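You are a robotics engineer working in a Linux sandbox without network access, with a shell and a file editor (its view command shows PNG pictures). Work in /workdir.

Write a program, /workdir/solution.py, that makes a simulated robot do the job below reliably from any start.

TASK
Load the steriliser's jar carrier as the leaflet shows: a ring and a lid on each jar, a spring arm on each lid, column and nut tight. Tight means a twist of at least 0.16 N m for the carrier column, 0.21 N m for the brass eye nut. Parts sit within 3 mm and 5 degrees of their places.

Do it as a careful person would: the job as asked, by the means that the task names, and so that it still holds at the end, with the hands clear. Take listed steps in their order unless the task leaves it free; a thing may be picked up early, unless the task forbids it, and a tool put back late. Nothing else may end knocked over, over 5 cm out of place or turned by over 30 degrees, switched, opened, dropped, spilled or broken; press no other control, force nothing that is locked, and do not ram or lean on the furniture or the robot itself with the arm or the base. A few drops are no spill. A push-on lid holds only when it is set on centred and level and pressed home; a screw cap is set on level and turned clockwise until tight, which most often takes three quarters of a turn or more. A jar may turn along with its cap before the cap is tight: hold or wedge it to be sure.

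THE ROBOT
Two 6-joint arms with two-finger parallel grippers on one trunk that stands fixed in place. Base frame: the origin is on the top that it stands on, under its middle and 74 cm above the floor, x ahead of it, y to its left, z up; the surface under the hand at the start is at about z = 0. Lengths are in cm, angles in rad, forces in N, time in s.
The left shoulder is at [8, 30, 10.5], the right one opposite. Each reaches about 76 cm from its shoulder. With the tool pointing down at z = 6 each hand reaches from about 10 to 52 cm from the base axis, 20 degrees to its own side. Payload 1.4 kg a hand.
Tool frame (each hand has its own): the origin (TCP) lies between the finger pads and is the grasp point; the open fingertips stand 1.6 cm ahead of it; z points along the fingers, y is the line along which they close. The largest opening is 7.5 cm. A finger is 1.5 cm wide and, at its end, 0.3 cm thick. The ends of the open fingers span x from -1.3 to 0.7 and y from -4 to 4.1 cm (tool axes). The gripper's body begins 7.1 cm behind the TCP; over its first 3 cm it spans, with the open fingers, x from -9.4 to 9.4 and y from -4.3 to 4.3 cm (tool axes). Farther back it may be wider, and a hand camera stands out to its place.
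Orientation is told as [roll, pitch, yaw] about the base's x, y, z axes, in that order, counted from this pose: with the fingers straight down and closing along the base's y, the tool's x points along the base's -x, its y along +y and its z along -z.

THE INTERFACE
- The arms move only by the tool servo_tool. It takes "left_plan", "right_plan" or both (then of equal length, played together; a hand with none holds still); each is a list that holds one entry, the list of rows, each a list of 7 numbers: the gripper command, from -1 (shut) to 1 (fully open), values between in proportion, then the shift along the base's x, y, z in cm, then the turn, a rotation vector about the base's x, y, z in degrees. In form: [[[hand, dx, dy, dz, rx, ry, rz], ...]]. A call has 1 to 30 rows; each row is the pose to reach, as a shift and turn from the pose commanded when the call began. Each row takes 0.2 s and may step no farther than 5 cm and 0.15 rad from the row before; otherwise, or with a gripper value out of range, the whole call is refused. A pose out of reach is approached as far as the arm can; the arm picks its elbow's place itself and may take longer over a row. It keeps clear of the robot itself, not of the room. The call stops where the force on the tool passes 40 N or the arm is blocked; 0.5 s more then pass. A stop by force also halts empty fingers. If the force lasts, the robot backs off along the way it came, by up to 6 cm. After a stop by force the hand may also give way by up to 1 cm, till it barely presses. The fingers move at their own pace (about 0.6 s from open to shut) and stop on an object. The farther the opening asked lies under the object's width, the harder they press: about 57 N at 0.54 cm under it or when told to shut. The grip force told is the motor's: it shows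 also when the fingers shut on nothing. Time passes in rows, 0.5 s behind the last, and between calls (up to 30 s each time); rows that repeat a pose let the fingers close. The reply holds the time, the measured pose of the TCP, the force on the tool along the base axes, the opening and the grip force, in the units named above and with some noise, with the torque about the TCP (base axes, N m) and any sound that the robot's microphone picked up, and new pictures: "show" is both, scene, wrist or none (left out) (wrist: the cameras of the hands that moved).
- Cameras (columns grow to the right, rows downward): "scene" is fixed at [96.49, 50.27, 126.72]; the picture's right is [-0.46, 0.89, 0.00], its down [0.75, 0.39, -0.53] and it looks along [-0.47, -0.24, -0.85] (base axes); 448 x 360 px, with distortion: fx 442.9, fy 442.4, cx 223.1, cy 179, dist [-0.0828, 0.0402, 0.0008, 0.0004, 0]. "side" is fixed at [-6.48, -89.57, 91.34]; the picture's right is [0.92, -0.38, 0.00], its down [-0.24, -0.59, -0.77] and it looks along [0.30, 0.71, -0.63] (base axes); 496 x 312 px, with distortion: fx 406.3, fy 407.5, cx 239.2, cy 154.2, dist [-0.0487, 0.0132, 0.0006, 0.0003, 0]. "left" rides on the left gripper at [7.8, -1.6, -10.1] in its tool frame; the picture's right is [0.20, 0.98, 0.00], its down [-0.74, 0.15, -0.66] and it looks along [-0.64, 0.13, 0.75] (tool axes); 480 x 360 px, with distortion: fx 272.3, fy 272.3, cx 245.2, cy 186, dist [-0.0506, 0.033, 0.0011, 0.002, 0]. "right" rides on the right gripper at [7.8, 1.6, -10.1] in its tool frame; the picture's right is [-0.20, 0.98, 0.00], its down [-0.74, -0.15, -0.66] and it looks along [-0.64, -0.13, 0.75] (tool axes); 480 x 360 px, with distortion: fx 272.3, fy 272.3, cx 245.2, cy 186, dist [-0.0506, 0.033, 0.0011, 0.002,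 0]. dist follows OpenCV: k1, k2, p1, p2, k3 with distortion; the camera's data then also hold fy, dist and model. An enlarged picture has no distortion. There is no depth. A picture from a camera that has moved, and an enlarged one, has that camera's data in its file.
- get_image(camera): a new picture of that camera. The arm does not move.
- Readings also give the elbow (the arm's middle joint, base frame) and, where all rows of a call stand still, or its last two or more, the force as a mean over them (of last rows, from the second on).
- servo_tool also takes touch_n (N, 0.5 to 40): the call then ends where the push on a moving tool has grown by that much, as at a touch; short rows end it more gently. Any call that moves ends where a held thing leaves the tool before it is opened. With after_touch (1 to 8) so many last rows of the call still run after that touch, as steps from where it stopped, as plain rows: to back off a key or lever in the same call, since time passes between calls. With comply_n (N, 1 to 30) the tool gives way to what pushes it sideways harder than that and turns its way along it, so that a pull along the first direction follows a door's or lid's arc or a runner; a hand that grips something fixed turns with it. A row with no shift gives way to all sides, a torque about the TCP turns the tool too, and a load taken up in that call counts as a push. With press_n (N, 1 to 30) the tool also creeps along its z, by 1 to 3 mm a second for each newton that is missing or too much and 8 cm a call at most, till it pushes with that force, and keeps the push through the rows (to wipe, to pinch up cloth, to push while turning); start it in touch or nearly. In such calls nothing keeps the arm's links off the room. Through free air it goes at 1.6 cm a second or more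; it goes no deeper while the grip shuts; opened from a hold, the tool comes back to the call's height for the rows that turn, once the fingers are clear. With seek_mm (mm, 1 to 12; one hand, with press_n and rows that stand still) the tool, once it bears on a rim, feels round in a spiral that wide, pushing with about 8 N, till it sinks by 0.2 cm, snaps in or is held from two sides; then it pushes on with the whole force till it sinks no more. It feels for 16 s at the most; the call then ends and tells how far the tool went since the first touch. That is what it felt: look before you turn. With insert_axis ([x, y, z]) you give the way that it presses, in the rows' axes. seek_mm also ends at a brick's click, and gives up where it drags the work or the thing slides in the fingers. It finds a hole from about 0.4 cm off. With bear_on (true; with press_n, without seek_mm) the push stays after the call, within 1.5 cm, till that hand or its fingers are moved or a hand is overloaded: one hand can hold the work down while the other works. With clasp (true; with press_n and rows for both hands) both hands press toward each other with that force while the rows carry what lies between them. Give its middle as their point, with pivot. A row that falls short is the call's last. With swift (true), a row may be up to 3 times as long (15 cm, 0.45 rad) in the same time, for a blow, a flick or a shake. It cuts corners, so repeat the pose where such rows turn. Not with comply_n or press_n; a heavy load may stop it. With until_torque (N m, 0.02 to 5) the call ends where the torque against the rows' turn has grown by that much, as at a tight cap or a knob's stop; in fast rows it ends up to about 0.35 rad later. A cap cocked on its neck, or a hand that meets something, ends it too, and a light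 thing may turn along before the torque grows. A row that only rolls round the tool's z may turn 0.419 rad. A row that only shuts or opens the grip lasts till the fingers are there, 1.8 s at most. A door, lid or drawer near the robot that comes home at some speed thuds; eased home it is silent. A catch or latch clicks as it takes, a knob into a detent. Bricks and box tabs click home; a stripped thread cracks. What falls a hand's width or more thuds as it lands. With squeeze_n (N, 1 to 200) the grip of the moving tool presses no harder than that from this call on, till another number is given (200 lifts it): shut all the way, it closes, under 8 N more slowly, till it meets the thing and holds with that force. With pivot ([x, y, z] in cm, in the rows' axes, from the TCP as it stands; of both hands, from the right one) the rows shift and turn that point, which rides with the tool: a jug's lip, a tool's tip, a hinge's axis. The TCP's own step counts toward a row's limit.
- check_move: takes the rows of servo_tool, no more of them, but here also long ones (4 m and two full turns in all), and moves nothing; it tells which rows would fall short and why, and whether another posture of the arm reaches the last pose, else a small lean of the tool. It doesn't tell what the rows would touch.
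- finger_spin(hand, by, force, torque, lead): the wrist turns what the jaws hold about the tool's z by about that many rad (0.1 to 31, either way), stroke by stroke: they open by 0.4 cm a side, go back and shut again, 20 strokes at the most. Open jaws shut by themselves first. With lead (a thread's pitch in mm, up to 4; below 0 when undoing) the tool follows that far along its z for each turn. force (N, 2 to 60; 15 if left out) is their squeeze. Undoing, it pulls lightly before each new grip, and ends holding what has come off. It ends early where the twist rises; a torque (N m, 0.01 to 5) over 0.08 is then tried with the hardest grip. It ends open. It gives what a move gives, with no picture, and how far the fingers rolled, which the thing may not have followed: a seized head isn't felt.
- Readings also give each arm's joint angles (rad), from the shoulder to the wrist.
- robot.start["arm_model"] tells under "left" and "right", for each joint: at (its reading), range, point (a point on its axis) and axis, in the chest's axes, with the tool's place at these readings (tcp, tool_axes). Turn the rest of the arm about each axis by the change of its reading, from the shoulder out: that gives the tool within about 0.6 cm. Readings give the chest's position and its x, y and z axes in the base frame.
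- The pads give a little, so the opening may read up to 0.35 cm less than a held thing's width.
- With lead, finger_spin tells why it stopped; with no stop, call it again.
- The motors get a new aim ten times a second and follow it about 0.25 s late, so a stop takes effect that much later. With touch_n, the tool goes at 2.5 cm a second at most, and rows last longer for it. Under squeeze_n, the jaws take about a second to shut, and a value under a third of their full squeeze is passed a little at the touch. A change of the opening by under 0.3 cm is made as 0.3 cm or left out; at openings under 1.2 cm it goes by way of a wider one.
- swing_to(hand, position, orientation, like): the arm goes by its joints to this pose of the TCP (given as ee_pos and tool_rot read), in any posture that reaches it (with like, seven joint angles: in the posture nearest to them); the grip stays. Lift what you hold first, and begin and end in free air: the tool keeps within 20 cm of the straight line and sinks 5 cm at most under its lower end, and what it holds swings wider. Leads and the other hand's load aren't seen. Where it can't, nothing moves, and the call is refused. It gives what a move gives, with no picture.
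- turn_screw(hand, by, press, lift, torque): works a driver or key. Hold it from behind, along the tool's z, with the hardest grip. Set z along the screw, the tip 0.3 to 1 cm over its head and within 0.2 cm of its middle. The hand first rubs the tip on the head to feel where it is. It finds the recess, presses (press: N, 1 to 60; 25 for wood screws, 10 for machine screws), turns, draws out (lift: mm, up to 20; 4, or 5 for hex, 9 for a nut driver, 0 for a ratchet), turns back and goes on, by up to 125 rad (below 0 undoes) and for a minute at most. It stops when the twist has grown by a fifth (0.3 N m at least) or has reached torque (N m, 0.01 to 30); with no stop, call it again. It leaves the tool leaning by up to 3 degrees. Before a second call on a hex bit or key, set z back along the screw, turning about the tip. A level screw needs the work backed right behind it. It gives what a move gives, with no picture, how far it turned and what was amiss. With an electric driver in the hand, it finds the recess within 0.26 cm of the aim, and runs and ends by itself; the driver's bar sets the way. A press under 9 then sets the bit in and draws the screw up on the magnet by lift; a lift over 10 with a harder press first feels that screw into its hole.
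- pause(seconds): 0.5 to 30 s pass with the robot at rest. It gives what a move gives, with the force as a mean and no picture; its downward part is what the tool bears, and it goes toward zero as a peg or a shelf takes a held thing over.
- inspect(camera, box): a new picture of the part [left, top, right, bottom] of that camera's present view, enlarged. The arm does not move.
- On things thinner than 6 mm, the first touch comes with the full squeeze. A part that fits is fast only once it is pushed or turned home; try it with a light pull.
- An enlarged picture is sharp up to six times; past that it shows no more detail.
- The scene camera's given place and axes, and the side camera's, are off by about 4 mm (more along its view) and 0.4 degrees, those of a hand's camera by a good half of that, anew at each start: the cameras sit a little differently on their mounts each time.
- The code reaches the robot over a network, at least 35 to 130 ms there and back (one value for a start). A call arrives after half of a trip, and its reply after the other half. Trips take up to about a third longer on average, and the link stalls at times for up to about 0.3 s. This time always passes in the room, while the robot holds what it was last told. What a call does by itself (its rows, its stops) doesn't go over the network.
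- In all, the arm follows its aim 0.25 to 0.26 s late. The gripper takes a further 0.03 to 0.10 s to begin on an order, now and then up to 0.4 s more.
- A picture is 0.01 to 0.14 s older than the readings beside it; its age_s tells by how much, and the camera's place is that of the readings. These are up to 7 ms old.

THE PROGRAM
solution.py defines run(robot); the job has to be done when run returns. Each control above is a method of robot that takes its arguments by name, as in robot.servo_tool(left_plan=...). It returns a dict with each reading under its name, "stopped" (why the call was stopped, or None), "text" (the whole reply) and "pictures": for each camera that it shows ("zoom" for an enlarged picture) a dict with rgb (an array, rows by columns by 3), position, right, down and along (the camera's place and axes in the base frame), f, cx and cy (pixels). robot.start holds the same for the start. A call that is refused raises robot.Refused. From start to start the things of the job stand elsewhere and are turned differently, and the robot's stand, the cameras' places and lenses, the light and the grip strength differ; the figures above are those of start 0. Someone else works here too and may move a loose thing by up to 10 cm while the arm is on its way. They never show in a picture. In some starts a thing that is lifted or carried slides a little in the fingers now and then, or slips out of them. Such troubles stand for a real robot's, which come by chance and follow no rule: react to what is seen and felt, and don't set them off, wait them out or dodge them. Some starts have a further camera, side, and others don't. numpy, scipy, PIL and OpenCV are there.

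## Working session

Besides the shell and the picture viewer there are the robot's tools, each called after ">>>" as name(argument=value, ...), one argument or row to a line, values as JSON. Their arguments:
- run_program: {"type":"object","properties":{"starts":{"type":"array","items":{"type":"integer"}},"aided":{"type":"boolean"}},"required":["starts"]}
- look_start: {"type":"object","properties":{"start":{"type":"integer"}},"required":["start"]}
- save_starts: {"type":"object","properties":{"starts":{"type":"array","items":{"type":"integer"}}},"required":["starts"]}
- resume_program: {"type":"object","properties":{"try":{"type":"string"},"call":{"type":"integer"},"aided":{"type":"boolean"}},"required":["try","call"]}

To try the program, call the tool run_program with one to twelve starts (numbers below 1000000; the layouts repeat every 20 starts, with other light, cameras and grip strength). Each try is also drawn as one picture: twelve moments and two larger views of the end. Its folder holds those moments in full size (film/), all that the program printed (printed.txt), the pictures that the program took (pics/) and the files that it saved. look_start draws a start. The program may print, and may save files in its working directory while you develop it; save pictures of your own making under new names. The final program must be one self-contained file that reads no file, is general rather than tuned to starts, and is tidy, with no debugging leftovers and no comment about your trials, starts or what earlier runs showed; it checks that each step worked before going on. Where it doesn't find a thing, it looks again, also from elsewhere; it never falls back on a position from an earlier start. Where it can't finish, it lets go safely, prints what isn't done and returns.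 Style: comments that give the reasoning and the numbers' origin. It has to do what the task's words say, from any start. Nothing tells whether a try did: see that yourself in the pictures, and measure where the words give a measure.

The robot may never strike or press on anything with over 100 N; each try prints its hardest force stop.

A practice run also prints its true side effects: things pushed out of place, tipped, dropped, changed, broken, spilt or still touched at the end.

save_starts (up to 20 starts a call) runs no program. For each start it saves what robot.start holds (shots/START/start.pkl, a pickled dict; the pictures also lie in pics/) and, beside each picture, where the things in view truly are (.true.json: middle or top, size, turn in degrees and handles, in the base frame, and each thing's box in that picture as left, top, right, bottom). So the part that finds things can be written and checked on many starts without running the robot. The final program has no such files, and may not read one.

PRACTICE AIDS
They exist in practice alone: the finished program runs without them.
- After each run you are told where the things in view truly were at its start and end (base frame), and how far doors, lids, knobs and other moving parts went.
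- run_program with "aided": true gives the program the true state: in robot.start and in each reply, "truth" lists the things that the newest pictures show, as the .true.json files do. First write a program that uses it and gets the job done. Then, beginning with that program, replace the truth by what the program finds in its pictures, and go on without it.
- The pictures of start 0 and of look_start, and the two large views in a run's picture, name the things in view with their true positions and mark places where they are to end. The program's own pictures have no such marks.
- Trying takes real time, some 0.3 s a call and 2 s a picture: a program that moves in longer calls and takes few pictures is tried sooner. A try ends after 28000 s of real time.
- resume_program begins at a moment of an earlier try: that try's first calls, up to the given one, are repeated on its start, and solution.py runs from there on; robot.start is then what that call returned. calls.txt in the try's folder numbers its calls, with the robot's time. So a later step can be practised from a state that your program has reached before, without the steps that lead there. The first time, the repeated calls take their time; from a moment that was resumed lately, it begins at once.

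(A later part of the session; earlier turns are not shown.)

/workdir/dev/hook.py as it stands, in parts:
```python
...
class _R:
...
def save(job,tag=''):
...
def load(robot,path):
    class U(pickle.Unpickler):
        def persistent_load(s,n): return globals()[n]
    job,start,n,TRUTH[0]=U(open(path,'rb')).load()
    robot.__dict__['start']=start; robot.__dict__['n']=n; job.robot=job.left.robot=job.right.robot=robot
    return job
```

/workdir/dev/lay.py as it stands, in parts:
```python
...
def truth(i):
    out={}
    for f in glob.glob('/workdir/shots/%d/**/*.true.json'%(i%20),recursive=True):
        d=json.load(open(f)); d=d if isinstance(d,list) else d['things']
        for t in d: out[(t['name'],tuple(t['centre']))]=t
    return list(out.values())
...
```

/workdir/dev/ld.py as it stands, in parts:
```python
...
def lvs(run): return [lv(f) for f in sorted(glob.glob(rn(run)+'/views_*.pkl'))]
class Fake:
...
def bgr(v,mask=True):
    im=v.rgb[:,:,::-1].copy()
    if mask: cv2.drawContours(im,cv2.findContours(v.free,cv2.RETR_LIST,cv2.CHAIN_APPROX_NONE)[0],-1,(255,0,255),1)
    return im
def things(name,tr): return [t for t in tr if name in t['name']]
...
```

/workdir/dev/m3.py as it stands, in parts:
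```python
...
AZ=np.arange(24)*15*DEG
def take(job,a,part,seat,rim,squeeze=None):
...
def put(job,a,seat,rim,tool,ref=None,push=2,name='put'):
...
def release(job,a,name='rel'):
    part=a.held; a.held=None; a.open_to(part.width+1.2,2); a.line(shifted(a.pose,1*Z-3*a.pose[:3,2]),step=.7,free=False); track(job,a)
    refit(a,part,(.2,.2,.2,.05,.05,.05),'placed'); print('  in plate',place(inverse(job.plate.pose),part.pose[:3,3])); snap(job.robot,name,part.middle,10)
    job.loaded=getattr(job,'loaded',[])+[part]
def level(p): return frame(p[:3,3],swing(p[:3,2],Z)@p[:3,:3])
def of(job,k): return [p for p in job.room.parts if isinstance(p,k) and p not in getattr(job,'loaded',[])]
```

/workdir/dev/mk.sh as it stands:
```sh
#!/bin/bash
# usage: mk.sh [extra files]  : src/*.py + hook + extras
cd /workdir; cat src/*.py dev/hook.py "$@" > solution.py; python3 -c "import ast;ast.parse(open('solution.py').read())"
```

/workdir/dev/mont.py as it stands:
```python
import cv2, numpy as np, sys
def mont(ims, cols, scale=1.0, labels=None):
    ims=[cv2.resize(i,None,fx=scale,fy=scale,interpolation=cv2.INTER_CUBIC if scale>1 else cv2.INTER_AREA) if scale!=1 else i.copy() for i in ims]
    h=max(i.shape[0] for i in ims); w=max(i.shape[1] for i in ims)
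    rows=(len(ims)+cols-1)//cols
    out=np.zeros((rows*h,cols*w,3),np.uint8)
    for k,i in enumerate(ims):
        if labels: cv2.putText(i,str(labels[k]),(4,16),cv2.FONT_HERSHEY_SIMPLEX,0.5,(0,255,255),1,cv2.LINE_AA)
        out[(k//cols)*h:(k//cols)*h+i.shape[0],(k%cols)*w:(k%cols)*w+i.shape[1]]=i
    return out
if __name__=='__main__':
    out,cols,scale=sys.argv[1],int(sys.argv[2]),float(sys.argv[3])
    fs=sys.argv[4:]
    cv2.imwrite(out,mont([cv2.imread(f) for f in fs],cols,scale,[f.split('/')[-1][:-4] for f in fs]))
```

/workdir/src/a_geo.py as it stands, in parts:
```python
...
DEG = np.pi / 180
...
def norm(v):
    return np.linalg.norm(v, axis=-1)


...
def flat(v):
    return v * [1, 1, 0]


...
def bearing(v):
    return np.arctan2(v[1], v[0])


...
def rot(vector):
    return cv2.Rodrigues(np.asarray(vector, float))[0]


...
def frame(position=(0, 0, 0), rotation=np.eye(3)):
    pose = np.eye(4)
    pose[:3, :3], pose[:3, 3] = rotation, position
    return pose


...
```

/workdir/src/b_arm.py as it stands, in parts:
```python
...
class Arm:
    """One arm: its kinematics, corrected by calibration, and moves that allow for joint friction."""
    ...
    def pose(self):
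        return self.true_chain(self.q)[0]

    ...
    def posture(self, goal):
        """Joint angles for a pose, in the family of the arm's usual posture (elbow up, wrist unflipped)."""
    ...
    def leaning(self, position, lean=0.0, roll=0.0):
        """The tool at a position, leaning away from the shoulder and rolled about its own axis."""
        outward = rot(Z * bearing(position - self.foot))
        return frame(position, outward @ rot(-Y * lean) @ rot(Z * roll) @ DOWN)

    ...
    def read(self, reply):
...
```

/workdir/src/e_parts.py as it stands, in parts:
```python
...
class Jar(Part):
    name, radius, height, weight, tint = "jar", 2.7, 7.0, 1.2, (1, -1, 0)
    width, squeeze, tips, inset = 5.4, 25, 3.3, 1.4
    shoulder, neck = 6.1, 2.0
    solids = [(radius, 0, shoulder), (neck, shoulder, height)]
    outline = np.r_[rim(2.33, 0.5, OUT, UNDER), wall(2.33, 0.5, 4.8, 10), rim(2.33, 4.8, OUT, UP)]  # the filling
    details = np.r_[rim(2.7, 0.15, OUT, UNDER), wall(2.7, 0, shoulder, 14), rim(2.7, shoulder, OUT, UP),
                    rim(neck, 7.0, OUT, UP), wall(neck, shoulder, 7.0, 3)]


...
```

```bash
cd /workdir; cut -c1-200 runs/028_start5/printed.txt
```

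```text
take lid score 1.45 [  0. 315.  15.]
 refit pre lid view 1 0.39 moved [ 0.22  0.1  -0.02] 0.3 deg tilt 0.3
 refit near lid view 2 0.42 moved [-0.08 -0.06 -0.  ] 0.2 deg tilt 0.2
  at [ 0.42 -0.36 -2.39]
closed #510 t 894.4 tip [29.87  0.8   2.38] z [-0. -0. -1.] F [ 2.  -2.9  1. ] T [ 0.02 -0.03  0.04] w 5.3 gf 11.1
 refit in hand lid view 3 0.39 moved [0.03 0.07 0.24] 1.0 deg tilt 0.4
   hold [0.02 0.07 1.56] [ 0.02  0.   -1.  ]
  planned [0.  0.  1.8]
lifted #512 t 896.2 tip [29.76  0.98  4.  ] z [-0.02  0.02 -1.  ] F [ 2.  -1.3 -0.3] T [ 0.02 -0.02  0.  ] w 5.3 gf 11.1
  plate 0.36 [-0.01  0.08  0.04] 0.2 deg tilt 0.1 view 4
 refit in hand lid view 5 0.43 moved [ 0.04 -0.05  0.01] 0.2 deg tilt 0.3
   hold [-0.01  0.01  1.55] [ 0.01  0.   -1.  ]
 refit ref jar view 6 0.36 moved [0.03 0.05 0.  ] 0.0 deg tilt 0.2
  creep [ 0.64 -2.44 19.34] [ 0.42 -0.38 14.67] [0.18 0.13 9.95] [-0.07 -0.08  9.5 ] [0.02 0.05 4.94] [ 0.31  0.38 -0.23] [-0.9  0.  -0.8]
  down [ 0.97  0.49 -1.48] [-1.9  0.2 -1.7]
 refit in hand lid view 7 0.44 moved [ 0.    0.06 -0.01] 0.2 deg tilt 0.6
   hold [-0.02  0.07  1.56] [ 0.01  0.   -1.  ]
  plate 0.38 [-0.03 -0.01 -0.  ] 0.1 deg tilt 0.1 view 8
 refit placed lid view 9 0.48 moved [-0.02 -0.05 -0.05] 0.2 deg tilt 0.4
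  in plate [4.6  4.58 7.  ]
  TRUTH [[32.9, 33.8, 4.3], [33.0, 33.8, 7.0], [33.0, 33.8, 7.8]]
take lid score 1.41 [  0. 330.  60.]
 refit pre lid view 10 0.40 moved [ 0.37  0.12 -0.06] 0.6 deg tilt 0.6
 refit near lid view 11 0.42 moved [-0.07 -0.09  0.01] 0.3 deg tilt 0.3
  at [ 0.09 -0.45 -0.46]
closed #542 t 937.8 tip [41.12 11.74  2.54] z [-0.01  0.01 -1.  ] F [-3.6  1.7  2.1] T [-0.06 -0.09  0.01] w 5.33 gf 13.0
 refit in hand lid view 12 0.40 moved [-0.01  0.06  0.05] 1.1 deg tilt 0.4
   hold [0.03 0.04 1.75] [ 0.02  0.01 -1.  ]
  planned [0.  0.  1.8]
lifted #544 t 939.6 tip [40.95 11.8   3.75] z [-0.02  0.02 -1.  ] F [-1.9  0.4 -0.5] T [-0.03 -0.04 -0.01] w 5.33 gf 12.7
  plate 0.36 [ 0.02  0.06 -0.03] 0.0 deg tilt 0.2 view 13
 refit in hand lid view 14 0.41 moved [ 0.05 -0.05 -0.01] 0.4 deg tilt 0.5
   hold [ 0.03 -0.03  1.76] [ 0.02  0.01 -1.  ]
 refit ref jar view 15 0.36 moved [ 0.03 -0.    0.  ] 0.0 deg tilt 0.3
  creep [ 1.44 -1.29 17.45] [-0.67 -0.46 11.31] [ 0.66  0.59 12.76] [-0.49 -0.11  6.62] [-0.39 -0.22  6.63] [1.08 0.62 1.9 ] [ 0.6 -1.   0.2]
  down [ 1.29  0.74 -1.53] [ 0.5  0.1 -0.1]
 refit in hand lid view 16 0.45 moved [ 0.01  0.05 -0.02] 0.2 deg tilt 0.2
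   hold [-0.01 -0.01  1.77] [ 0.02  0.01 -1.  ]
  plate 0.37 [ 0.01 -0.07 -0.01] -0.2 deg tilt 0.1 view 17
 refit placed lid view 18 0.47 moved [ 0.04 -0.09 -0.03] 0.3 deg tilt 0.3
  in plate [-4.36  4.6   7.  ]
  TRUTH [[24.2, 35.5, 4.3], [24.2, 35.6, 7.8], [24.2, 35.6, 7.0]]
take lid score 0.78 [ 20. 300.  30.]
 refit pre lid view 19 0.41 moved [0.13 0.04 0.09] 0.5 deg tilt 0.5
 refit near lid view 20 0.40 moved [0.04 0.03 0.03] 0.8 deg tilt 0.8
  at [ 0.13 -0.9   0.36]
closed #575 t 988.9 tip [ 34.99 -10.65   2.94] z [ 0.18 -0.31 -0.93] F [ 1.   0.1 -0.1] T [ 0.    0.03 -0.01] w 5.33 gf 11.6
 refit in hand lid view 21 0.42 moved [ 0.03  0.13 -0.03] 0.8 deg tilt 1.2
   hold [0.39 0.09 1.96] [-0.33 -0.01 -0.94]
  planned [ 0.29 -0.    1.96]
lifted #577 t 990.7 tip [ 34.9  -10.56   4.54] z [ 0.17 -0.31 -0.94] F [-0.1 -0.2 -0.7] T [0.04 0.01 0.02] w 5.33 gf 11.7
  plate 0.44 [-0.06 -0.06  0.06] 0.0 deg tilt 0.1 view 22
 refit in hand lid view 23 0.34 moved [ 0.06 -0.06  0.01] 0.2 deg tilt 1.3
   hold [0.34 0.01 1.96] [-0.33 -0.01 -0.94]
 refit ref jar view 24 0.32 moved [-0.    0.02 -0.  ] 0.0 deg tilt 0.3
  creep [-0.47  1.33 13.15] [ 0.18 -0.17 13.2 ] [-0.35 -0.21 14.03] [ 2.22 -0.    6.52] [ 1.68 -0.34 10.4 ] [-0.8   0.19  0.13] [-0.2  0.6  0. ]
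  down [-0.66  0.62 -1.27] [-1.2  0.2 -0.6]
 refit in hand lid view 25 0.39 moved [0.02 0.   0.02] 1.2 deg tilt 0.9
   hold [0.31 0.01 1.96] [-0.31 -0.01 -0.95]
  plate 0.49 [-0.02  0.09  0.  ] 0.2 deg tilt 0.1 view 26
 refit placed lid view 27 0.44 moved [ 0.01  0.01 -0.08] 0.5 deg tilt 0.9
  in plate [-4.6  -4.53  7.  ]
  TRUTH [[22.3, 26.7, 7.0], [22.2, 26.7, 7.8], [22.3, 26.7, 4.3]]
take lid score 0.90 [ 20. 330.   0.]
 refit pre lid view 28 0.28 moved [0.1  0.06 0.18] 5.3 deg tilt 5.3
 refit near lid view 29 0.24 moved [ 0.2  -0.13  0.06] 0.5 deg tilt 5.0
  at [-0.06  0.45 -1.06]
closed #610 t 1042.3 tip [46.23 -4.46  2.63] z [ 0.22 -0.19 -0.96] F [-1.4  2.1  0.8] T [0.02 0.03 0.02] w 5.25 gf 15.3
 refit in hand lid view 30 0.35 moved [ 0.07  0.05 -0.12] 5.2 deg tilt 9.9
   hold [0.35 0.08 2.06] [-0.42  0.02 -0.91]
  planned [ 0.29 -0.    1.96]
lifted #612 t 1044.2 tip [46.39 -4.57  3.84] z [ 0.21 -0.19 -0.96] F [ 2.4 -2.4  0.7] T [ 0.01  0.04 -0.01] w 5.25 gf 15.3
  plate 0.39 [ 0.02 -0.03 -0.02] -0.0 deg tilt 0.1 view 31
 refit in hand lid view 32 0.34 moved [ 0.09 -0.05  0.18] 0.7 deg tilt 0.6
   hold [0.17 0.04 1.94] [-0.41  0.03 -0.91]
 refit ref jar view 33 0.38 moved [ 0.02 -0.01 -0.  ] 0.0 deg tilt 1.6
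  creep [-0.72 -1.65 18.38] [-1.1   0.08 12.23] [-1.16 -0.51  8.75] [ 1.6  -0.65  9.36] [ 0.14 -0.54  7.75] [-1.94  0.3  -0.97] [ 1.2 -0.6 -0.2]
  down [-2.15 -0.03 -0.97] [ 1.6 -0.7  0.4]
 refit in hand lid view 34 0.37 moved [-0.01 -0.02  0.01] 0.1 deg tilt 0.7
   hold [0.17 0.02 1.93] [-0.41  0.03 -0.91]
  plate 0.42 [ 0.03 -0.05  0.04] -0.2 deg tilt 0.0 view 35
 refit placed lid view 36 0.32 moved [-0.04  0.02 -0.06] 1.3 deg tilt 0.8
  in plate [ 4.36 -4.42  7.02]
  TRUTH [[31.2, 25.0, 7.0], [31.1, 25.0, 4.3], [31.0, 25.1, 7.8]]
saved 631 
```

```bash
cd /workdir
cat > dev/e22.py <<'E'
def run(robot):
    robot=_R(robot); job=load(robot,'/workdir/runs/028_start5/state_0631.pkl'); a=L=job.left
    sp=of(job,Spring)[0]; col=[p for p in job.loaded if isinstance(p,Column)][0]
    seat=lambda: level(job.plate.pose@frame(8.4*Z,rot(Z*np.pi/4)))
    global AZ
    t=take(job,L,sp,seat(),3.0); save(job); put(job,L,seat,3.0,t,ref=col,push=1,name='put'); release(job,L,'rel')
    print('  TRUTH',[(t['name'],t['centre'],t['yaw']) for t in TRUTH[0] if norm(flat(np.array(t['centre'])-sp.middle))<3])
    save(job)
E
dev/mk.sh dev/m1.py dev/m2.py dev/m3.py dev/m4.py dev/e22.py
```

```text
(no output)
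```

>>> resume_program(
  try="028_start5",
  call=631,
  aided=true,
)

```text
start 5: the program ran to its end; ended at 1110 s after 28 calls; force stops 0; side effects: none; picture: runs/029_start5/film.png
truly, at the start (base frame, cm): round carrier base middle [27.5, 29.6, 1.0], turned -89.0 degrees; small cherry jar middle [1.1, 64.2, 3.5], turned -106.0 degrees; rubber jar ring middle [21.7, 12.7, 1.8], turned -91.0 degrees; glass jar lid middle [28.7, 1.3, 1.5], turned -180.0 degrees; small cherry jar middle [12.6, 62.6, 3.5], turned 12.0 degrees; rubber jar ring middle [21.5, 3.2, 1.8], turned -91.0 degrees; glass jar lid middle [34.2, -10.4, 1.5], turned 144.0 degrees; small cherry jar middle [30.8, 70.5, 4.3], turned -90.0 degrees; rubber jar ring middle [21.4, -6.3, 1.8], turned -91.0 degrees; glass jar lid middle [39.7, 12.4, 1.5], turned -91.0 degrees; small cherry jar middle [39.8, 70.5, 4.3], turned -90.0 degrees; rubber jar ring middle [30.7, 12.5, 1.8], turned -91.0 degrees; glass jar lid middle [45.3, -3.9, 1.2], turned 73.0 degrees; four-armed lid spring middle [33.6, 46.5, 1.5], turned 75.0 degrees; carrier column middle [12.8, 49.5, 1.4], turned 91.0 degrees; brass eye nut middle [38.2, -3.6, 2.2], turned 24.0 degrees
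truly, at the end (base frame, cm): round carrier base middle [27.6, 30.3, 1.0], turned 169.0 degrees; small cherry jar middle [32.9, 33.8, 4.3], turned 168.0 degrees; rubber jar ring middle [33.0, 33.9, 6.9], turned -149.0 degrees; glass jar lid middle [33.0, 33.8, 7.7], turned -136.0 degrees; small cherry jar middle [24.2, 35.5, 4.3], turned 18.0 degrees; rubber jar ring middle [22.3, 26.7, 6.9], turned -3.0 degrees; glass jar lid middle [22.2, 26.7, 7.7], turned -137.0 degrees; small cherry jar middle [22.3, 26.7, 4.3], turned -99.0 degrees; rubber jar ring middle [31.2, 25.0, 6.9], turned -18.0 degrees; glass jar lid middle [24.2, 35.6, 7.7], turned -18.0 degrees; small cherry jar middle [31.1, 25.0, 4.3], turned 172.0 degrees; rubber jar ring middle [24.2, 35.6, 6.9], turned -164.0 degrees; glass jar lid middle [31.0, 25.1, 7.7], turned 87.0 degrees; four-armed lid spring middle [27.6, 30.2, 9.1], turned 34.0 degrees; carrier column middle [27.6, 30.3, 6.1], turned -41.0 degrees; brass eye nut middle [38.4, -3.4, 2.2], turned 24.0 degrees
take spring score 1.98 [  0. 315. 330.]
 refit pre spring view 1 0.54 moved [ 0.17  0.21 -0.  ] 0.3 deg tilt 0.3
 refit near spring view 2 0.55 moved [-0.03 -0.04 -0.01] 0.1 deg tilt 0.1
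  at [-0.3   0.18 -0.13]
closed #639 t 1085.1 tip [35.29 46.07  2.83] z [-0.01 -0.01 -1.  ] F [ 0.  -0.3 -0.1] T [0.03 0.04 0.  ] w 2.73 gf 26.3
 refit in hand spring view 3 0.51 moved [ 0.07 -0.01 -0.04] 0.9 deg tilt 1.2
   hold [-0.07 -0.04  2.09] [ 0.02  0.   -1.  ]
  planned [0.   0.   2.05]
lifted #641 t 1086.9 tip [35.03 45.96  4.09] z [-0.03 -0.02 -1.  ] F [ 1.7  1.3 -0.4] T [-0.02  0.06  0.01] w 2.73 gf 26.0
saved 641 
  plate 0.28 [ 0.09 -0.03 -0.09] 0.0 deg tilt 0.3 view 4
 refit in hand spring view 5 0.60 moved [0.04 0.05 0.05] 0.3 deg tilt 1.0
   hold [-0.1   0.01  2.04] [ 0.02  0.   -1.  ]
 refit ref column view 6 0.22 moved [-0.    0.05  0.  ] 0.0 deg tilt 0.3
  creep [ 3.27  1.51 43.83] [ 0.42 -0.59 36.84] [ 0.08 -0.59 35.93] [ 0.57  0.2  32.46] [ 1.49 -0.14 30.66] [ 0.07  0.73 23.68] [-0.3 -0.5 -1.1]
  down [-0.36  0.25 -0.96] [1.6 0.1 0.2]
 refit in hand spring view 7 0.63 moved [-0.03  0.05 -0.01] 0.4 deg tilt 0.2
   hold [-0.07  0.05  2.05] [ 0.03  0.   -1.  ]
  plate 0.37 [-0.09  0.1   0.03] 0.2 deg tilt 0.1 view 8
 refit placed spring view 9 0.60 moved [-0.02 -0.01 -0.02] 0.3 deg tilt 0.5
  in plate [-0.02 -0.04  8.24]
  TRUTH [('round carrier base', [27.6, 30.3, 1.0], 169.0), ('four-armed lid spring', [27.6, 30.2, 9.1], 34.0), ('carrier column', [27.6, 30.3, 6.1], -41.0)]
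saved 659
```

```bash
cd /workdir; head -12 runs/029_start5/printed.txt | cut -c1-200; cat dev/ld.py
```

```text
take spring score 1.98 [  0. 315. 330.]
 refit pre spring view 1 0.54 moved [ 0.17  0.21 -0.  ] 0.3 deg tilt 0.3
 refit near spring view 2 0.55 moved [-0.03 -0.04 -0.01] 0.1 deg tilt 0.1
  at [-0.3   0.18 -0.13]
closed #639 t 1085.1 tip [35.29 46.07  2.83] z [-0.01 -0.01 -1.  ] F [ 0.  -0.3 -0.1] T [0.03 0.04 0.  ] w 2.73 gf 26.3
 refit in hand spring view 3 0.51 moved [ 0.07 -0.01 -0.04] 0.9 deg tilt 1.2
   hold [-0.07 -0.04  2.09] [ 0.02  0.   -1.  ]
  planned [0.   0.   2.05]
lifted #641 t 1086.9 tip [35.03 45.96  4.09] z [-0.03 -0.02 -1.  ] F [ 1.7  1.3 -0.4] T [-0.02  0.06  0.01] w 2.73 gf 26.0
saved 641 
  plate 0.28 [ 0.09 -0.03 -0.09] 0.0 deg tilt 0.3 view 4
 refit in hand spring view 5 0.60 moved [0.04 0.05 0.05] 0.3 deg tilt 1.0
import glob,pickle,os,sys
sys.path.insert(0,'/workdir/dev')
for _f in sorted(glob.glob('/workdir/src/*.py')): exec(compile(open(_f).read(),_f,'exec'))
np.set_printoptions(precision=2, suppress=True, linewidth=220)
from mont import mont
def lv(run,n=None):
    f=run if n is None else '%s/views_%03d.pkl'%(rn(run),n)
    d=pickle.load(open(f,'rb')); v=View.__new__(View); v.__dict__.update(d)
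    v.rgb=cv2.imdecode(d['png'],1); v.free=cv2.imdecode(d['free'],0); v.n=int(f[-7:-4]); v.file=f; return v
def rn(run):
    return run if '/' in run else sorted(glob.glob('/workdir/runs/%s*'%run))[-1]
def lvs(run): return [lv(f) for f in sorted(glob.glob(rn(run)+'/views_*.pkl'))]
class Fake:
    def __init__(s,i): s.start=pickle.load(open('/workdir/shots/%d/start.pkl'%(i%20),'rb'))
def bgr(v,mask=True):
    im=v.rgb[:,:,::-1].copy()
    if mask: cv2.drawContours(im,cv2.findContours(v.free,cv2.RETR_LIST,cv2.CHAIN_APPROX_NONE)[0],-1,(255,0,255),1)
    return im
def things(name,tr): return [t for t in tr if name in t['name']]
_lv=lv
def lv(*a):
    v=_lv(*a); v.slopes={}; return v
KINDS={'base':Plate,'cherry':Jar,'jar ring':Ring,'jar lid':Lid,'spring':Spring,'column':Column,'nut':Nut}
def kind_of(name): return [k for n,k in KINDS.items() if n in name][0]
def draw(v,kind,pose,S=2,enh=False,crop=True,col=(0,255,255)):
    im=bgr(v,0)
    if enh:
        f=im.astype(np.float32); b=cv2.GaussianBlur(f,(0,0),15); im=np.clip(128+(cv2.GaussianBlur(f,(0,0),.7)-b)*3+(b-128)*.6,0,255).astype(np.uint8)
    u=v.pixels(place(pose,kind(pose).hull)); c=(u.min(0)+u.max(0))/2; w=(u.max(0)-u.min(0)).max()*1.15
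    N=int(240*S); s=N/w; M=np.array([[s,0,N/2-s*c[0]],[0,s,N/2-s*c[1]]])
    im=cv2.warpAffine(im,M,(N,N),flags=cv2.INTER_CUBIC)
    sh=np.r_[kind.outline,kind.details]
    for p in showing(sh,pose,v)[2]: cv2.circle(im,tuple((16*(M@np.r_[p,1])).round().astype(int)),int(10*S),col,-1,cv2.LINE_AA,4)
    return im
def groups(run):
    W=pickle.load(open(rn(run)+'/W.pkl','rb')); vs=[v for v in lvs(run) if v.tag not in('cal','survey')]; out=[]
    for t in W['T']:
        c=place(W['W'],np.array(t['centre'])); g=[v for v in vs if v.tag==t['name']]
        g=[v for v in g if min((x for x in W['T'] if x['name']==t['name']),key=lambda x:norm(v.pixels(place(W['W'],np.array(x['centre'])))-v.size/2)) is t]
        if g: out.append((kind_of(t['name']),t,c,g))
    return out
```

```bash
cd /workdir
sed -i 's/shoulder, neck = 6.1, 2.0/shoulder, neck = 6.0, 2.0/' src/e_parts.py
cat dev/lay.py; cat > dev/b1.py <<'E'
exec(open('/workdir/dev/ld.py').read())
import json
for r in ('008_start12','009_start22','009_start16'):
    pass
F=pickle.load(open('/workdir/dev/fit_Nut.pkl','rb')); 
for x in F: print([ (type(y), getattr(y,'shape',None)) for y in x] if isinstance(x,(tuple,list)) else x)
print(open('/workdir/shots/5/pics/000_scene.true.json').read()[:1500] if os.path.exists('/workdir/shots/5/pics/000_scene.true.json') else os.listdir('/workdir/shots/5/pics'))
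E
python3 dev/b1.py; python3 dev/mont.py v/m.png 4 0.85 $(for i in 0 1 2 3 4 5 6 7 8 9 10 11; do ls shots/$i/pics/*scene.png; done)
```

```text
exec(open('/workdir/dev/ld.py').read())
import json
def truth(i):
    out={}
    for f in glob.glob('/workdir/shots/%d/**/*.true.json'%(i%20),recursive=True):
        d=json.load(open(f)); d=d if isinstance(d,list) else d['things']
        for t in d: out[(t['name'],tuple(t['centre']))]=t
    return list(out.values())
if __name__=='__main__':
  L=np.array([6,30,0]);R=np.array([6,-30,0])
  for i in range(20):
    T=truth(i); r=lambda t,F:int(round(norm(flat(np.array(t['centre'])-F))))
    s='%2d'%i
    for nm in ['base','column','cherry','spring']: s+=' %s '%nm[:3]+','.join('%d'%r(t,L)+('t%d'%t['tilt'] if t['tilt']%90>1 else '') for t in things(nm,T))
    for nm in ['jar ring','jar lid','nut']: s+=' %s '%nm[-3:]+','.join('%d/%d'%(r(t,L),r(t,R))+('t%d'%t['tilt'] if t['tilt']>1 else '') for t in things(nm,T))
    print(s)
  print([t for t in T if 'nut' in t['name'] or 'col' in t['name']], set(t['name'] for t in T))
[(<class 'numpy.ndarray'>, (4, 4)), (<class 'list'>, None)]
[(<class 'numpy.ndarray'>, (4, 4)), (<class 'list'>, None)]
[(<class 'numpy.ndarray'>, (4, 4)), (<class 'list'>, None)]
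{"time_s": 0.0, "things": [{"name": "round carrier base", "centre": [27.5, 29.6, 1.0], "size": [20.0, 20.0, 2.0], "yaw": -89.0, "tilt": 0, "foot_top_z": [0.0, 2.0], "box": [205, 151, 274, 203]}, {"name": "small cherry jar", "centre": [1.1, 64.2, 3.5], "size": [5.4, 5.4, 7.0], "yaw": -106.0, "tilt": 0, "foot_top_z": [0.0, 7.0], "box": [237, 77, 252, 99]}, {"name": "rubber jar ring", "centre": [21.7, 12.7, 1.8], "size": [5.6, 5.6, 0.3], "yaw": -91.0, "tilt": 0, "foot_top_z": [1.6, 1.9], "box": [173, 188, 193, 204]}, {"name": "glass jar lid", "centre": [28.7, 1.3, 1.5], "size": [5.4, 5.4, 1.3], "yaw": -180.0, "tilt": 0, "foot_top_z": [0.8, 2.1], "box": [158, 226, 180, 246]}, {"name": "small cherry jar", "centre": [12.6, 62.6, 3.5], "size": [5.4, 5.4, 7.0], "yaw": 12.0, "tilt": 0, "foot_top_z": [0.0, 7.0], "box": [259, 90, 275, 114]}, {"name": "rubber jar ring", "centre": [21.5, 3.2, 1.8], "size": [5.6, 5.6, 0.3], "yaw": -91.0, "tilt": 0, "foot_top_z": [1.6, 1.9], "box": [145, 207, 167, 224]}, {"name": "glass jar lid", "centre": [34.2, -10.4, 1.5], "size": [5.4, 5.4, 1.3], "yaw": 144.0, "tilt": 0, "foot_top_z": [0.8, 2.1], "box": [135, 268, 160, 292]}, {"name": "small cherry jar", "centre": [30.8, 70.5, 4.3], "size": [5.4, 5.4, 7.0], "yaw": -90.0, "tilt": 0, "foot_top_z": [0.8, 7.8], "box": [317, 97, 334, 112]}, {"name": "rubber jar ring", "centre": [21.4, -6.3, 1.8], "size": [5.6, 5.6, 0.3], "yaw": -91.0, "tilt": 0, "foot_top_z": [1.6, 1.9], "box": [115, 227, 138, 247]}, {"name"
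```

View /workdir/v/m.png

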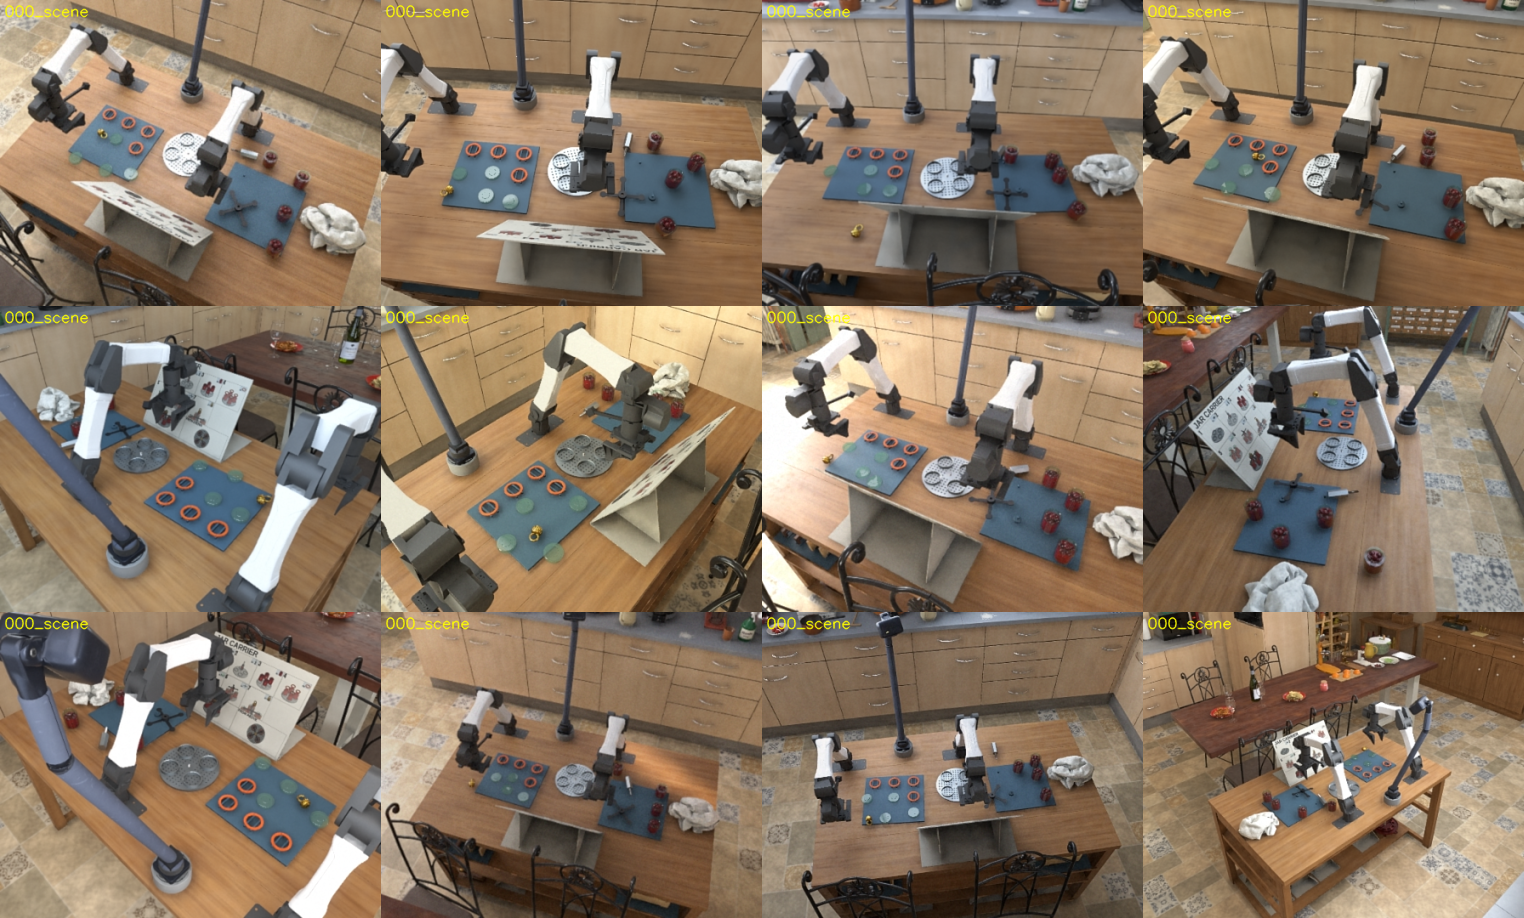

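```bash
cd /workdir; cat > dev/b1.py <<'E'
exec(open('/workdir/dev/lay.py').read().split("if __name__")[0])
L=np.array([6,30,0]);R=np.array([6,-30,0])
for i in range(20):
    T=truth(i); r=lambda t,F:int(round(norm(flat(np.array(t['centre'])-F))))
    s='%2d'%i
    for nm in ['base','column','nut','spring']:
        for t in things(nm,T): s+=' %s (%.0f,%.0f,%.1f) y%d t%d |'%(nm[:3],*t['centre'],t['yaw'],t['tilt'])
    s+=' lids '+' '.join('(%.0f,%.0f,%.1f)'%tuple(t['centre']) for t in things('lid',T) if 'glass' in t['name'])
    print(s)
print(things('nut',T),things('column',T))
for i in (0,5,9,13,17): print([t['centre'] for t in things('jar ring',truth(i))])
F=pickle.load(open('/workdir/dev/fit_Nut.pkl','rb'))
for p,l in F: print(p[:3,3],p[:3,2],bearing(p[:3,2])/DEG,'eye normal',p[:3,1])
E
python3 dev/b1.py
```

```text
 0 bas (28,13,1.0) y77 t0 | col (18,32,1.4) y100 t90 | nut (37,-21,2.2) y161 t90 | spr (40,40,2.5) y-45 t0 | lids (36,-16,1.5) (50,-25,1.2) (46,-2,1.5) (50,-11,1.4)
 1 bas (32,24,1.0) y-72 t0 | col (20,42,1.4) y169 t90 | nut (45,-19,2.2) y40 t90 | spr (40,40,1.4) y-93 t5 | lids (36,-5,1.5) (37,-17,1.5) (46,4,1.5) (45,-5,1.5)
 2 bas (36,19,1.0) y-170 t0 | col (24,38,2.3) y86 t81 | nut (61,-8,1.4) y-106 t90 | spr (42,40,1.5) y88 t0 | lids (36,-10,1.5) (37,-26,1.2) (45,-1,1.5) (45,-10,1.5)
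 3 bas (28,20,1.0) y-90 t0 | col (14,41,1.4) y154 t90 | nut (27,-8,2.2) y-172 t90 | spr (35,35,1.5) y159 t0 | lids (34,-10,1.5) (34,-23,1.5) (41,3,1.3) (43,-12,1.5)
 4 bas (31,33,1.0) y-7 t0 | col (15,57,1.5) y-139 t100 | nut (41,-13,2.2) y52 t90 | spr (37,51,1.5) y-16 t0 | lids (31,-1,1.5) (31,-11,1.5) (40,13,1.5) (44,0,1.5)
 5 bas (28,30,1.0) y-89 t0 | col (13,50,1.4) y91 t90 | nut (38,-4,2.2) y24 t90 | spr (34,46,1.5) y75 t0 | lids (29,1,1.5) (34,-10,1.5) (40,12,1.5) (45,-4,1.2)
 6 bas (33,12,1.0) y-92 t0 | col (21,32,1.4) y126 t90 | nut (45,-33,1.4) y-99 t90 | spr (37,29,1.4) y104 t6 | lids (36,-15,1.5) (36,-30,1.5) (48,-10,1.5) (46,-16,1.5)
 7 bas (26,22,1.0) y179 t0 | col (22,44,1.9) y120 t95 | nut (46,-21,1.4) y-150 t90 | spr (39,43,1.8) y-3 t7 | lids (37,-4,1.5) (36,-15,1.5) (45,4,1.5) (50,-8,1.3)
 8 bas (30,23,1.0) y8 t0 | col (18,54,1.4) y-135 t90 | nut (43,-12,2.2) y155 t90 | spr (41,46,1.5) y70 t0 | lids (35,-4,1.5) (41,-19,1.5) (47,6,1.5) (45,-6,1.5)
 9 bas (28,14,1.0) y167 t0 | col (25,41,2.0) y109 t90 | nut (45,-34,1.4) y98 t90 | spr (40,40,2.5) y-45 t0 | lids (37,-16,1.5) (39,-24,1.5) (46,-6,1.5) (44,-15,1.5)
10 bas (26,25,1.0) y-95 t0 | col (8,48,1.4) y177 t90 | nut (42,-18,2.2) y99 t90 | spr (35,41,1.5) y52 t7 | lids (30,-6,1.5) (29,-19,1.5) (40,2,1.5) (41,-11,1.5)
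11 bas (27,14,1.0) y-177 t0 | col (26,32,2.2) y110 t90 | nut (50,-28,1.4) y-4 t90 | spr (41,36,2.1) y-96 t8 | lids (36,-16,1.5) (42,-26,1.5) (45,-6,1.5) (47,-14,1.5)
12 bas (33,11,1.0) y-87 t0 | col (23,32,2.1) y74 t83 | nut (47,-30,2.2) y-46 t90 | spr (39,36,1.5) y-50 t0 | lids (36,-16,1.5) (35,-28,1.5) (46,-4,1.5) (47,-18,1.5)
13 bas (32,20,1.0) y-101 t0 | col (19,40,1.4) y-135 t90 | nut (35,-26,2.2) y-53 t90 | spr (40,36,1.5) y3 t0 | lids (37,-18,1.5) (49,-10,1.5) (45,-0,1.5) (51,-21,1.2)
14 bas (23,30,1.0) y-90 t0 | col (7,48,1.3) y163 t92 | nut (23,15,1.4) y-5 t90 | spr (32,45,1.4) y3 t6 | lids (25,0,1.5) (27,-11,1.5) (34,15,1.3) (39,-12,1.2)
15 bas (21,13,1.0) y-92 t0 | col (19,34,1.4) y-126 t90 | nut (48,-22,2.2) y54 t90 | spr (41,34,1.5) y-25 t0 | lids (35,-12,1.5) (39,-28,1.5) (44,0,1.5) (45,-14,1.5)
16 bas (31,24,1.0) y-100 t0 | col (16,53,1.4) y-40 t90 | nut (55,-18,1.1) y-130 t113 | spr (38,52,1.5) y93 t0 | lids (36,-4,1.5) (40,-12,1.5) (45,5,1.5) (49,-7,1.5)
17 bas (35,25,1.0) y-17 t0 | col (9,48,1.4) y129 t90 | nut (33,12,1.4) y94 t90 | spr (40,50,2.5) y-45 t0 | lids (35,-7,1.5) (35,-20,1.5) (46,4,1.5) (42,-8,1.5)
18 bas (32,23,1.0) y-94 t0 | col (15,42,1.4) y150 t90 | nut (44,-21,1.4) y-154 t90 | spr (34,42,1.5) y-16 t0 | lids (36,-6,1.5) (36,-15,1.5) (46,2,1.5) (46,-8,1.5)
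19 bas (26,25,1.0) y165 t0 | col (13,48,1.3) y-168 t92 | nut (43,-18,2.2) y175 t90 | spr (35,49,2.5) y-46 t0 | lids (31,-7,1.5) (33,-18,1.5) (40,6,1.5) (42,-3,1.5)
[{'name': 'brass eye nut', 'centre': [43.1, -18.4, 2.2], 'size': [2.9, 2.8, 4.4], 'yaw': 175.0, 'tilt': 90, 'foot_top_z': [0.8, 3.6]}] [{'name': 'carrier column', 'centre': [13.4, 47.5, 1.3], 'size': [2.9, 2.9, 10.6], 'yaw': -168.0, 'tilt': 92, 'foot_top_z': [-0.3, 2.9]}]
[[26.7, -6.1, 1.8], [26.7, -15.6, 1.8], [26.6, -25.1, 1.8], [35.7, -6.1, 1.8]]
[[21.7, 12.7, 1.8], [21.5, 3.2, 1.8], [21.4, -6.3, 1.8], [30.7, 12.5, 1.8]]
[[27.9, -6.0, 1.8], [27.6, -15.5, 1.8], [27.4, -25.0, 1.8], [36.9, -6.2, 1.8]]
[[27.6, -1.7, 1.8], [27.3, -11.2, 1.8], [26.9, -20.7, 1.8], [36.6, -2.0, 1.8]]
[[26.5, 2.6, 1.8], [25.9, -6.9, 1.8], [25.4, -16.3, 1.8], [35.5, 2.1, 1.8]]
[ 48.27 -28.77   1.75] [-0.72 -0.69  0.02] -136.43697128145607 eye normal [-0.09  0.12  0.99]
[62.95 -8.39  0.78] [-0.98  0.18  0.13] 169.60208016949036 eye normal [ 0.12 -0.09  0.99]
[ 51.6  -16.68   1.18] [ 0.83 -0.48 -0.28] -30.17124500884056 eye normal [-0.13 -0.65  0.75]
```

```bash
cd /workdir; grep -v plate runs/019_start5/printed.txt | cut -c1-220 | tail -32; cat > dev/b2.py <<'E'
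exec(open('/workdir/dev/ld.py').read())
import time
a=Arm(Fake(5),'left'); a.robot=None
print(a.limits, a.points, a.axes, a.zero, a.tool)
t=time.time(); n=0
for i in range(200):
    p=a.leaning(np.array([30+i*.1,20,3]),.3,.5); n+=a.posture(p) is not None
print(n,(time.time()-t)/200)
E
python3 dev/b2.py
```

```text
roll -128.44543747592573 [ 0.22 -0.22  2.3   1.13  1.62 -2.05]
   settle  2 calls [-0.42 -0.11 -0.63] 0.96 deg
0   28 off [-0.68 -0.05 -0.83] lag -1.0 F [ 0.4 -1.7 -0.4] T [0.13 0.07 0.08] [([27.6, 29.4, 1.0], -90.0), ([27.6, 29.4, 6.4], -170.0)]
0  -28 off [-0.72  0.16 -1.2 ] lag -0.9 F [ 1.4 -1.3  0.4] T [ 0.17 -0.07  0.04] [([27.6, 29.4, 1.0], -90.0), ([27.6, 29.4, 6.4], 134.0)]
0  -85 off [-0.52  0.58 -1.48] lag -0.7 F [-1.3 -0.4 -0.3] T [ 0.14 -0.2   0.03] [([27.6, 29.4, 1.0], -90.0), ([27.7, 29.4, 6.4], 79.0)]
   settle  4 calls [-0.12  0.38 -0.65] 2.68 deg
1   28 off [-0.28 -0.23 -0.7 ] lag -0.8 F [-0.3 -0.5 -1.4] T [0.08 0.04 0.07] [([27.7, 29.4, 1.0], -90.0), ([27.7, 29.4, 6.4], 27.0)]
1  -28 off [ 0.1  -0.37 -1.02] lag -1.0 F [ 0.6 -1.6  0.3] T [ 0.19 -0.13  0.07] [([27.7, 29.4, 1.0], -90.0), ([27.7, 29.4, 6.3], -29.0)]
1  -85 off [-0.75 -0.35 -1.15] lag -0.7 F [-2.9 -0.8 -2. ] T [ 0.06 -0.17  0.08] [([27.7, 29.4, 1.0], -90.0), ([27.7, 29.4, 6.3], -86.0)]
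   settle  3 calls [-0.11  0.61 -0.02] 1.91 deg
2   28 off [ 0.62  0.42 -0.15] lag -0.8 F [ 0.5 -0.3 -0.1] T [0.09 0.05 0.06] [([27.7, 29.4, 1.0], -90.0), ([27.7, 29.4, 6.3], -145.0)]
2  -28 off [ 0.72 -0.18 -0.58] lag -1.0 F [ 1.  -2.1  0.1] T [ 0.13 -0.17  0.03] [([27.7, 29.4, 1.0], -90.0), ([27.7, 29.4, 6.3], 151.0)]
2  -85 off [-0.34 -0.35 -1.13] lag -0.7 F [-0.6 -1.1 -0.2] T [ 0.05 -0.29  0.08] [([27.7, 29.4, 1.0], -90.0), ([27.7, 29.4, 6.2], 94.0)]
   settle  1 calls [-0.35  0.53  0.09] 0.32 deg
3   28 off [ 0.27  0.21 -0.33] lag -0.9 F [-0.1 -1.8 -0.7] T [0.05 0.03 0.03] [([27.7, 29.4, 1.0], -90.0), ([27.7, 29.4, 6.2], 37.0)]
3  -28 off [ 0.27  0.29 -0.52] lag -1.2 F [ 0.1 -0.9  0.9] T [ 0.15 -0.16  0.06] [([27.7, 29.4, 1.0], -90.0), ([27.7, 29.4, 6.2], -20.0)]
3  -85 off [-0.29  0.52 -1.01] lag -1.0 F [-0.3 -1.9  0.7] T [ 0.08 -0.31  0.01] [([27.7, 29.4, 1.0], -90.0), ([27.7, 29.4, 6.2], -86.0)]
   settle  2 calls [0.12 0.28 0.26] 1.27 deg
4   28 off [0.17 0.08 0.01] lag -0.9 F [-0.5 -1.3  0.9] T [0.12 0.04 0.07] [([27.7, 29.4, 1.0], -90.0), ([27.7, 29.4, 6.2], -144.0)]
4  -28 off [ 0.18  0.04 -0.2 ] lag -0.9 F [-1.6 -1.7  0.5] T [ 0.14 -0.14  0.08] [([27.7, 29.4, 1.0], -90.0), ([27.7, 29.4, 6.1], 158.0)]
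4  -85 off [-0.35  0.49 -0.69] lag -0.7 F [-1.1 -0.5  0.7] T [-0.02 -0.27  0.02] [([27.7, 29.4, 1.0], -90.0), ([27.7, 29.4, 6.1], 94.0)]
   settle  1 calls [0.45 0.08 0.  ] 0.23 deg
5   28 off [ 1.37 -0.49 -0.37] lag -2.3 F [ 0.2 -1.2  0.9] T [0.08 0.01 0.25] [([27.8, 29.4, 1.0], -97.0), ([27.8, 29.4, 6.1], 53.0)]
5  -28 off [ 2.3  -0.09 -1.12] lag -2.8 F [ 1.4 -0.4  0.4] T [ 0.04 -0.03  0.36] [([27.9, 29.6, 1.0], -110.0), ([27.9, 29.6, 6.1], 40.0)]
5  -85 off [-1.95  4.09 -1.85] lag -2.3 F [-1.6  0.  -0.1] T [ 0.09 -0.19  0.26] [([27.5, 30.1, 1.0], -149.0), ([27.5, 30.1, 6.1], 1.0)]
   settle  2 calls [ 0.21 -0.59  0.79] 0.98 deg
6   28 off [2.19 1.13 0.18] lag -1.8 F [ 0.1  0.8 -1.3] T [0.09 0.08 0.25] [([27.7, 30.2, 1.0], -167.0), ([27.7, 30.2, 6.1], -17.0)]
6  -28 off [ 1.36 -0.16 -0.59] lag -1.9 F [-0.1 -0.8 -0.6] T [ 0.12 -0.06  0.24] [([27.7, 30.1, 1.0], -177.0), ([27.7, 30.1, 6.1], -26.0)]
6  -85 off [ 0.46  2.03 -1.28] lag -0.7 F [0.2 0.  0.1] T [ 0.08 -0.15  0.03] [([27.6, 30.3, 1.0], 169.0), ([27.6, 30.3, 6.1], -41.0)]
saved 210 
[[-2.58 -1.54  0.03 -1.54  0.03 -2.06]
 [ 3.02  2.06  3.05  1.54  3.11  2.06]] [[ 6.01 30.    6.42]
 [ 8.01 29.98 10.51]
 [19.01 29.88 34.51]
 [44.23 29.65 34.88]
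 [48.17 29.62 27.48]
 [44.21 29.59 23.95]] [[ 0.    0.   -1.  ]
 [ 0.01  1.    0.  ]
 [ 0.01  1.    0.  ]
 [ 0.01  1.    0.  ]
 [ 1.   -0.01 -0.  ]
 [ 0.    0.02  1.  ]] [0.01 0.43 1.37 1.35 1.55 0.02] [[-1.   -0.01 -0.   39.79]
 [-0.01  1.   -0.02 29.29]
 [ 0.   -0.02 -1.   10.86]
 [ 0.    0.    0.    1.  ]]
200 0.000999821424484253
```

```bash
cd /workdir; cat dev/e7.py; cat > dev/b3.py <<'E'
exec(open('/workdir/dev/ld.py').read())
vs=[v for v in lvs('009_start22') if v.tag=='survey']
print(len(vs),[v.pose[:3,3] for v in vs])
cv2.imwrite('/workdir/v/m.png',mont([bgr(v) for v in vs],4,.8,[v.n for v in vs]))
E
python3 dev/b3.py
```

```text
def run(robot):
    robot=_R(robot); T=TRUTH[0]=robot.start['truth']
    job=Job(robot); TAG[0]='cal'; job.calibrate_arms(); L,Rr=job.left,job.right; TAG[0]=''
    init_truth(job,T); job.park(Rr); save(job)
    # fingers seen by the other camera
    for roll in (0,90):
        job.go(L,frame([27,10,14.],rot(Z*(-90+roll)*DEG)@rot(-Y*(8 if roll==0 else 0)*DEG)@DOWN))
        job.go(Rr,frame([27,-16,12.],rot(Z*90*DEG)@rot(-Y*38*DEG)@DOWN))
        v=Rr.look(place(L.pose,np.array(list(itertools.product((-4,4),(-5,5),(2.5,-8)))))); pickle.dump(L.pose,open('L%d.pkl'%v.n,'wb'))
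        v=Rr.look(); pickle.dump(L.pose,open('L%d.pkl'%v.n,'wb'))
        job.park(Rr)
    save(job)
10 [array([14.7 , 20.41, 26.68]), array([18.9 , 28.23, 26.6 ]), array([16.91, 37.34, 26.66]), array([10.56, 42.11, 26.53]), array([ 5.01, 43.34, 26.4 ]), array([ 7.  , 48.48, 26.25]), array([26.1 , 36.57, 26.52]), array([ 13.94, -16.31,  25.98]), array([ 19.55, -22.39,  26.65]), array([ 21.65, -28.75,  26.55])]
```

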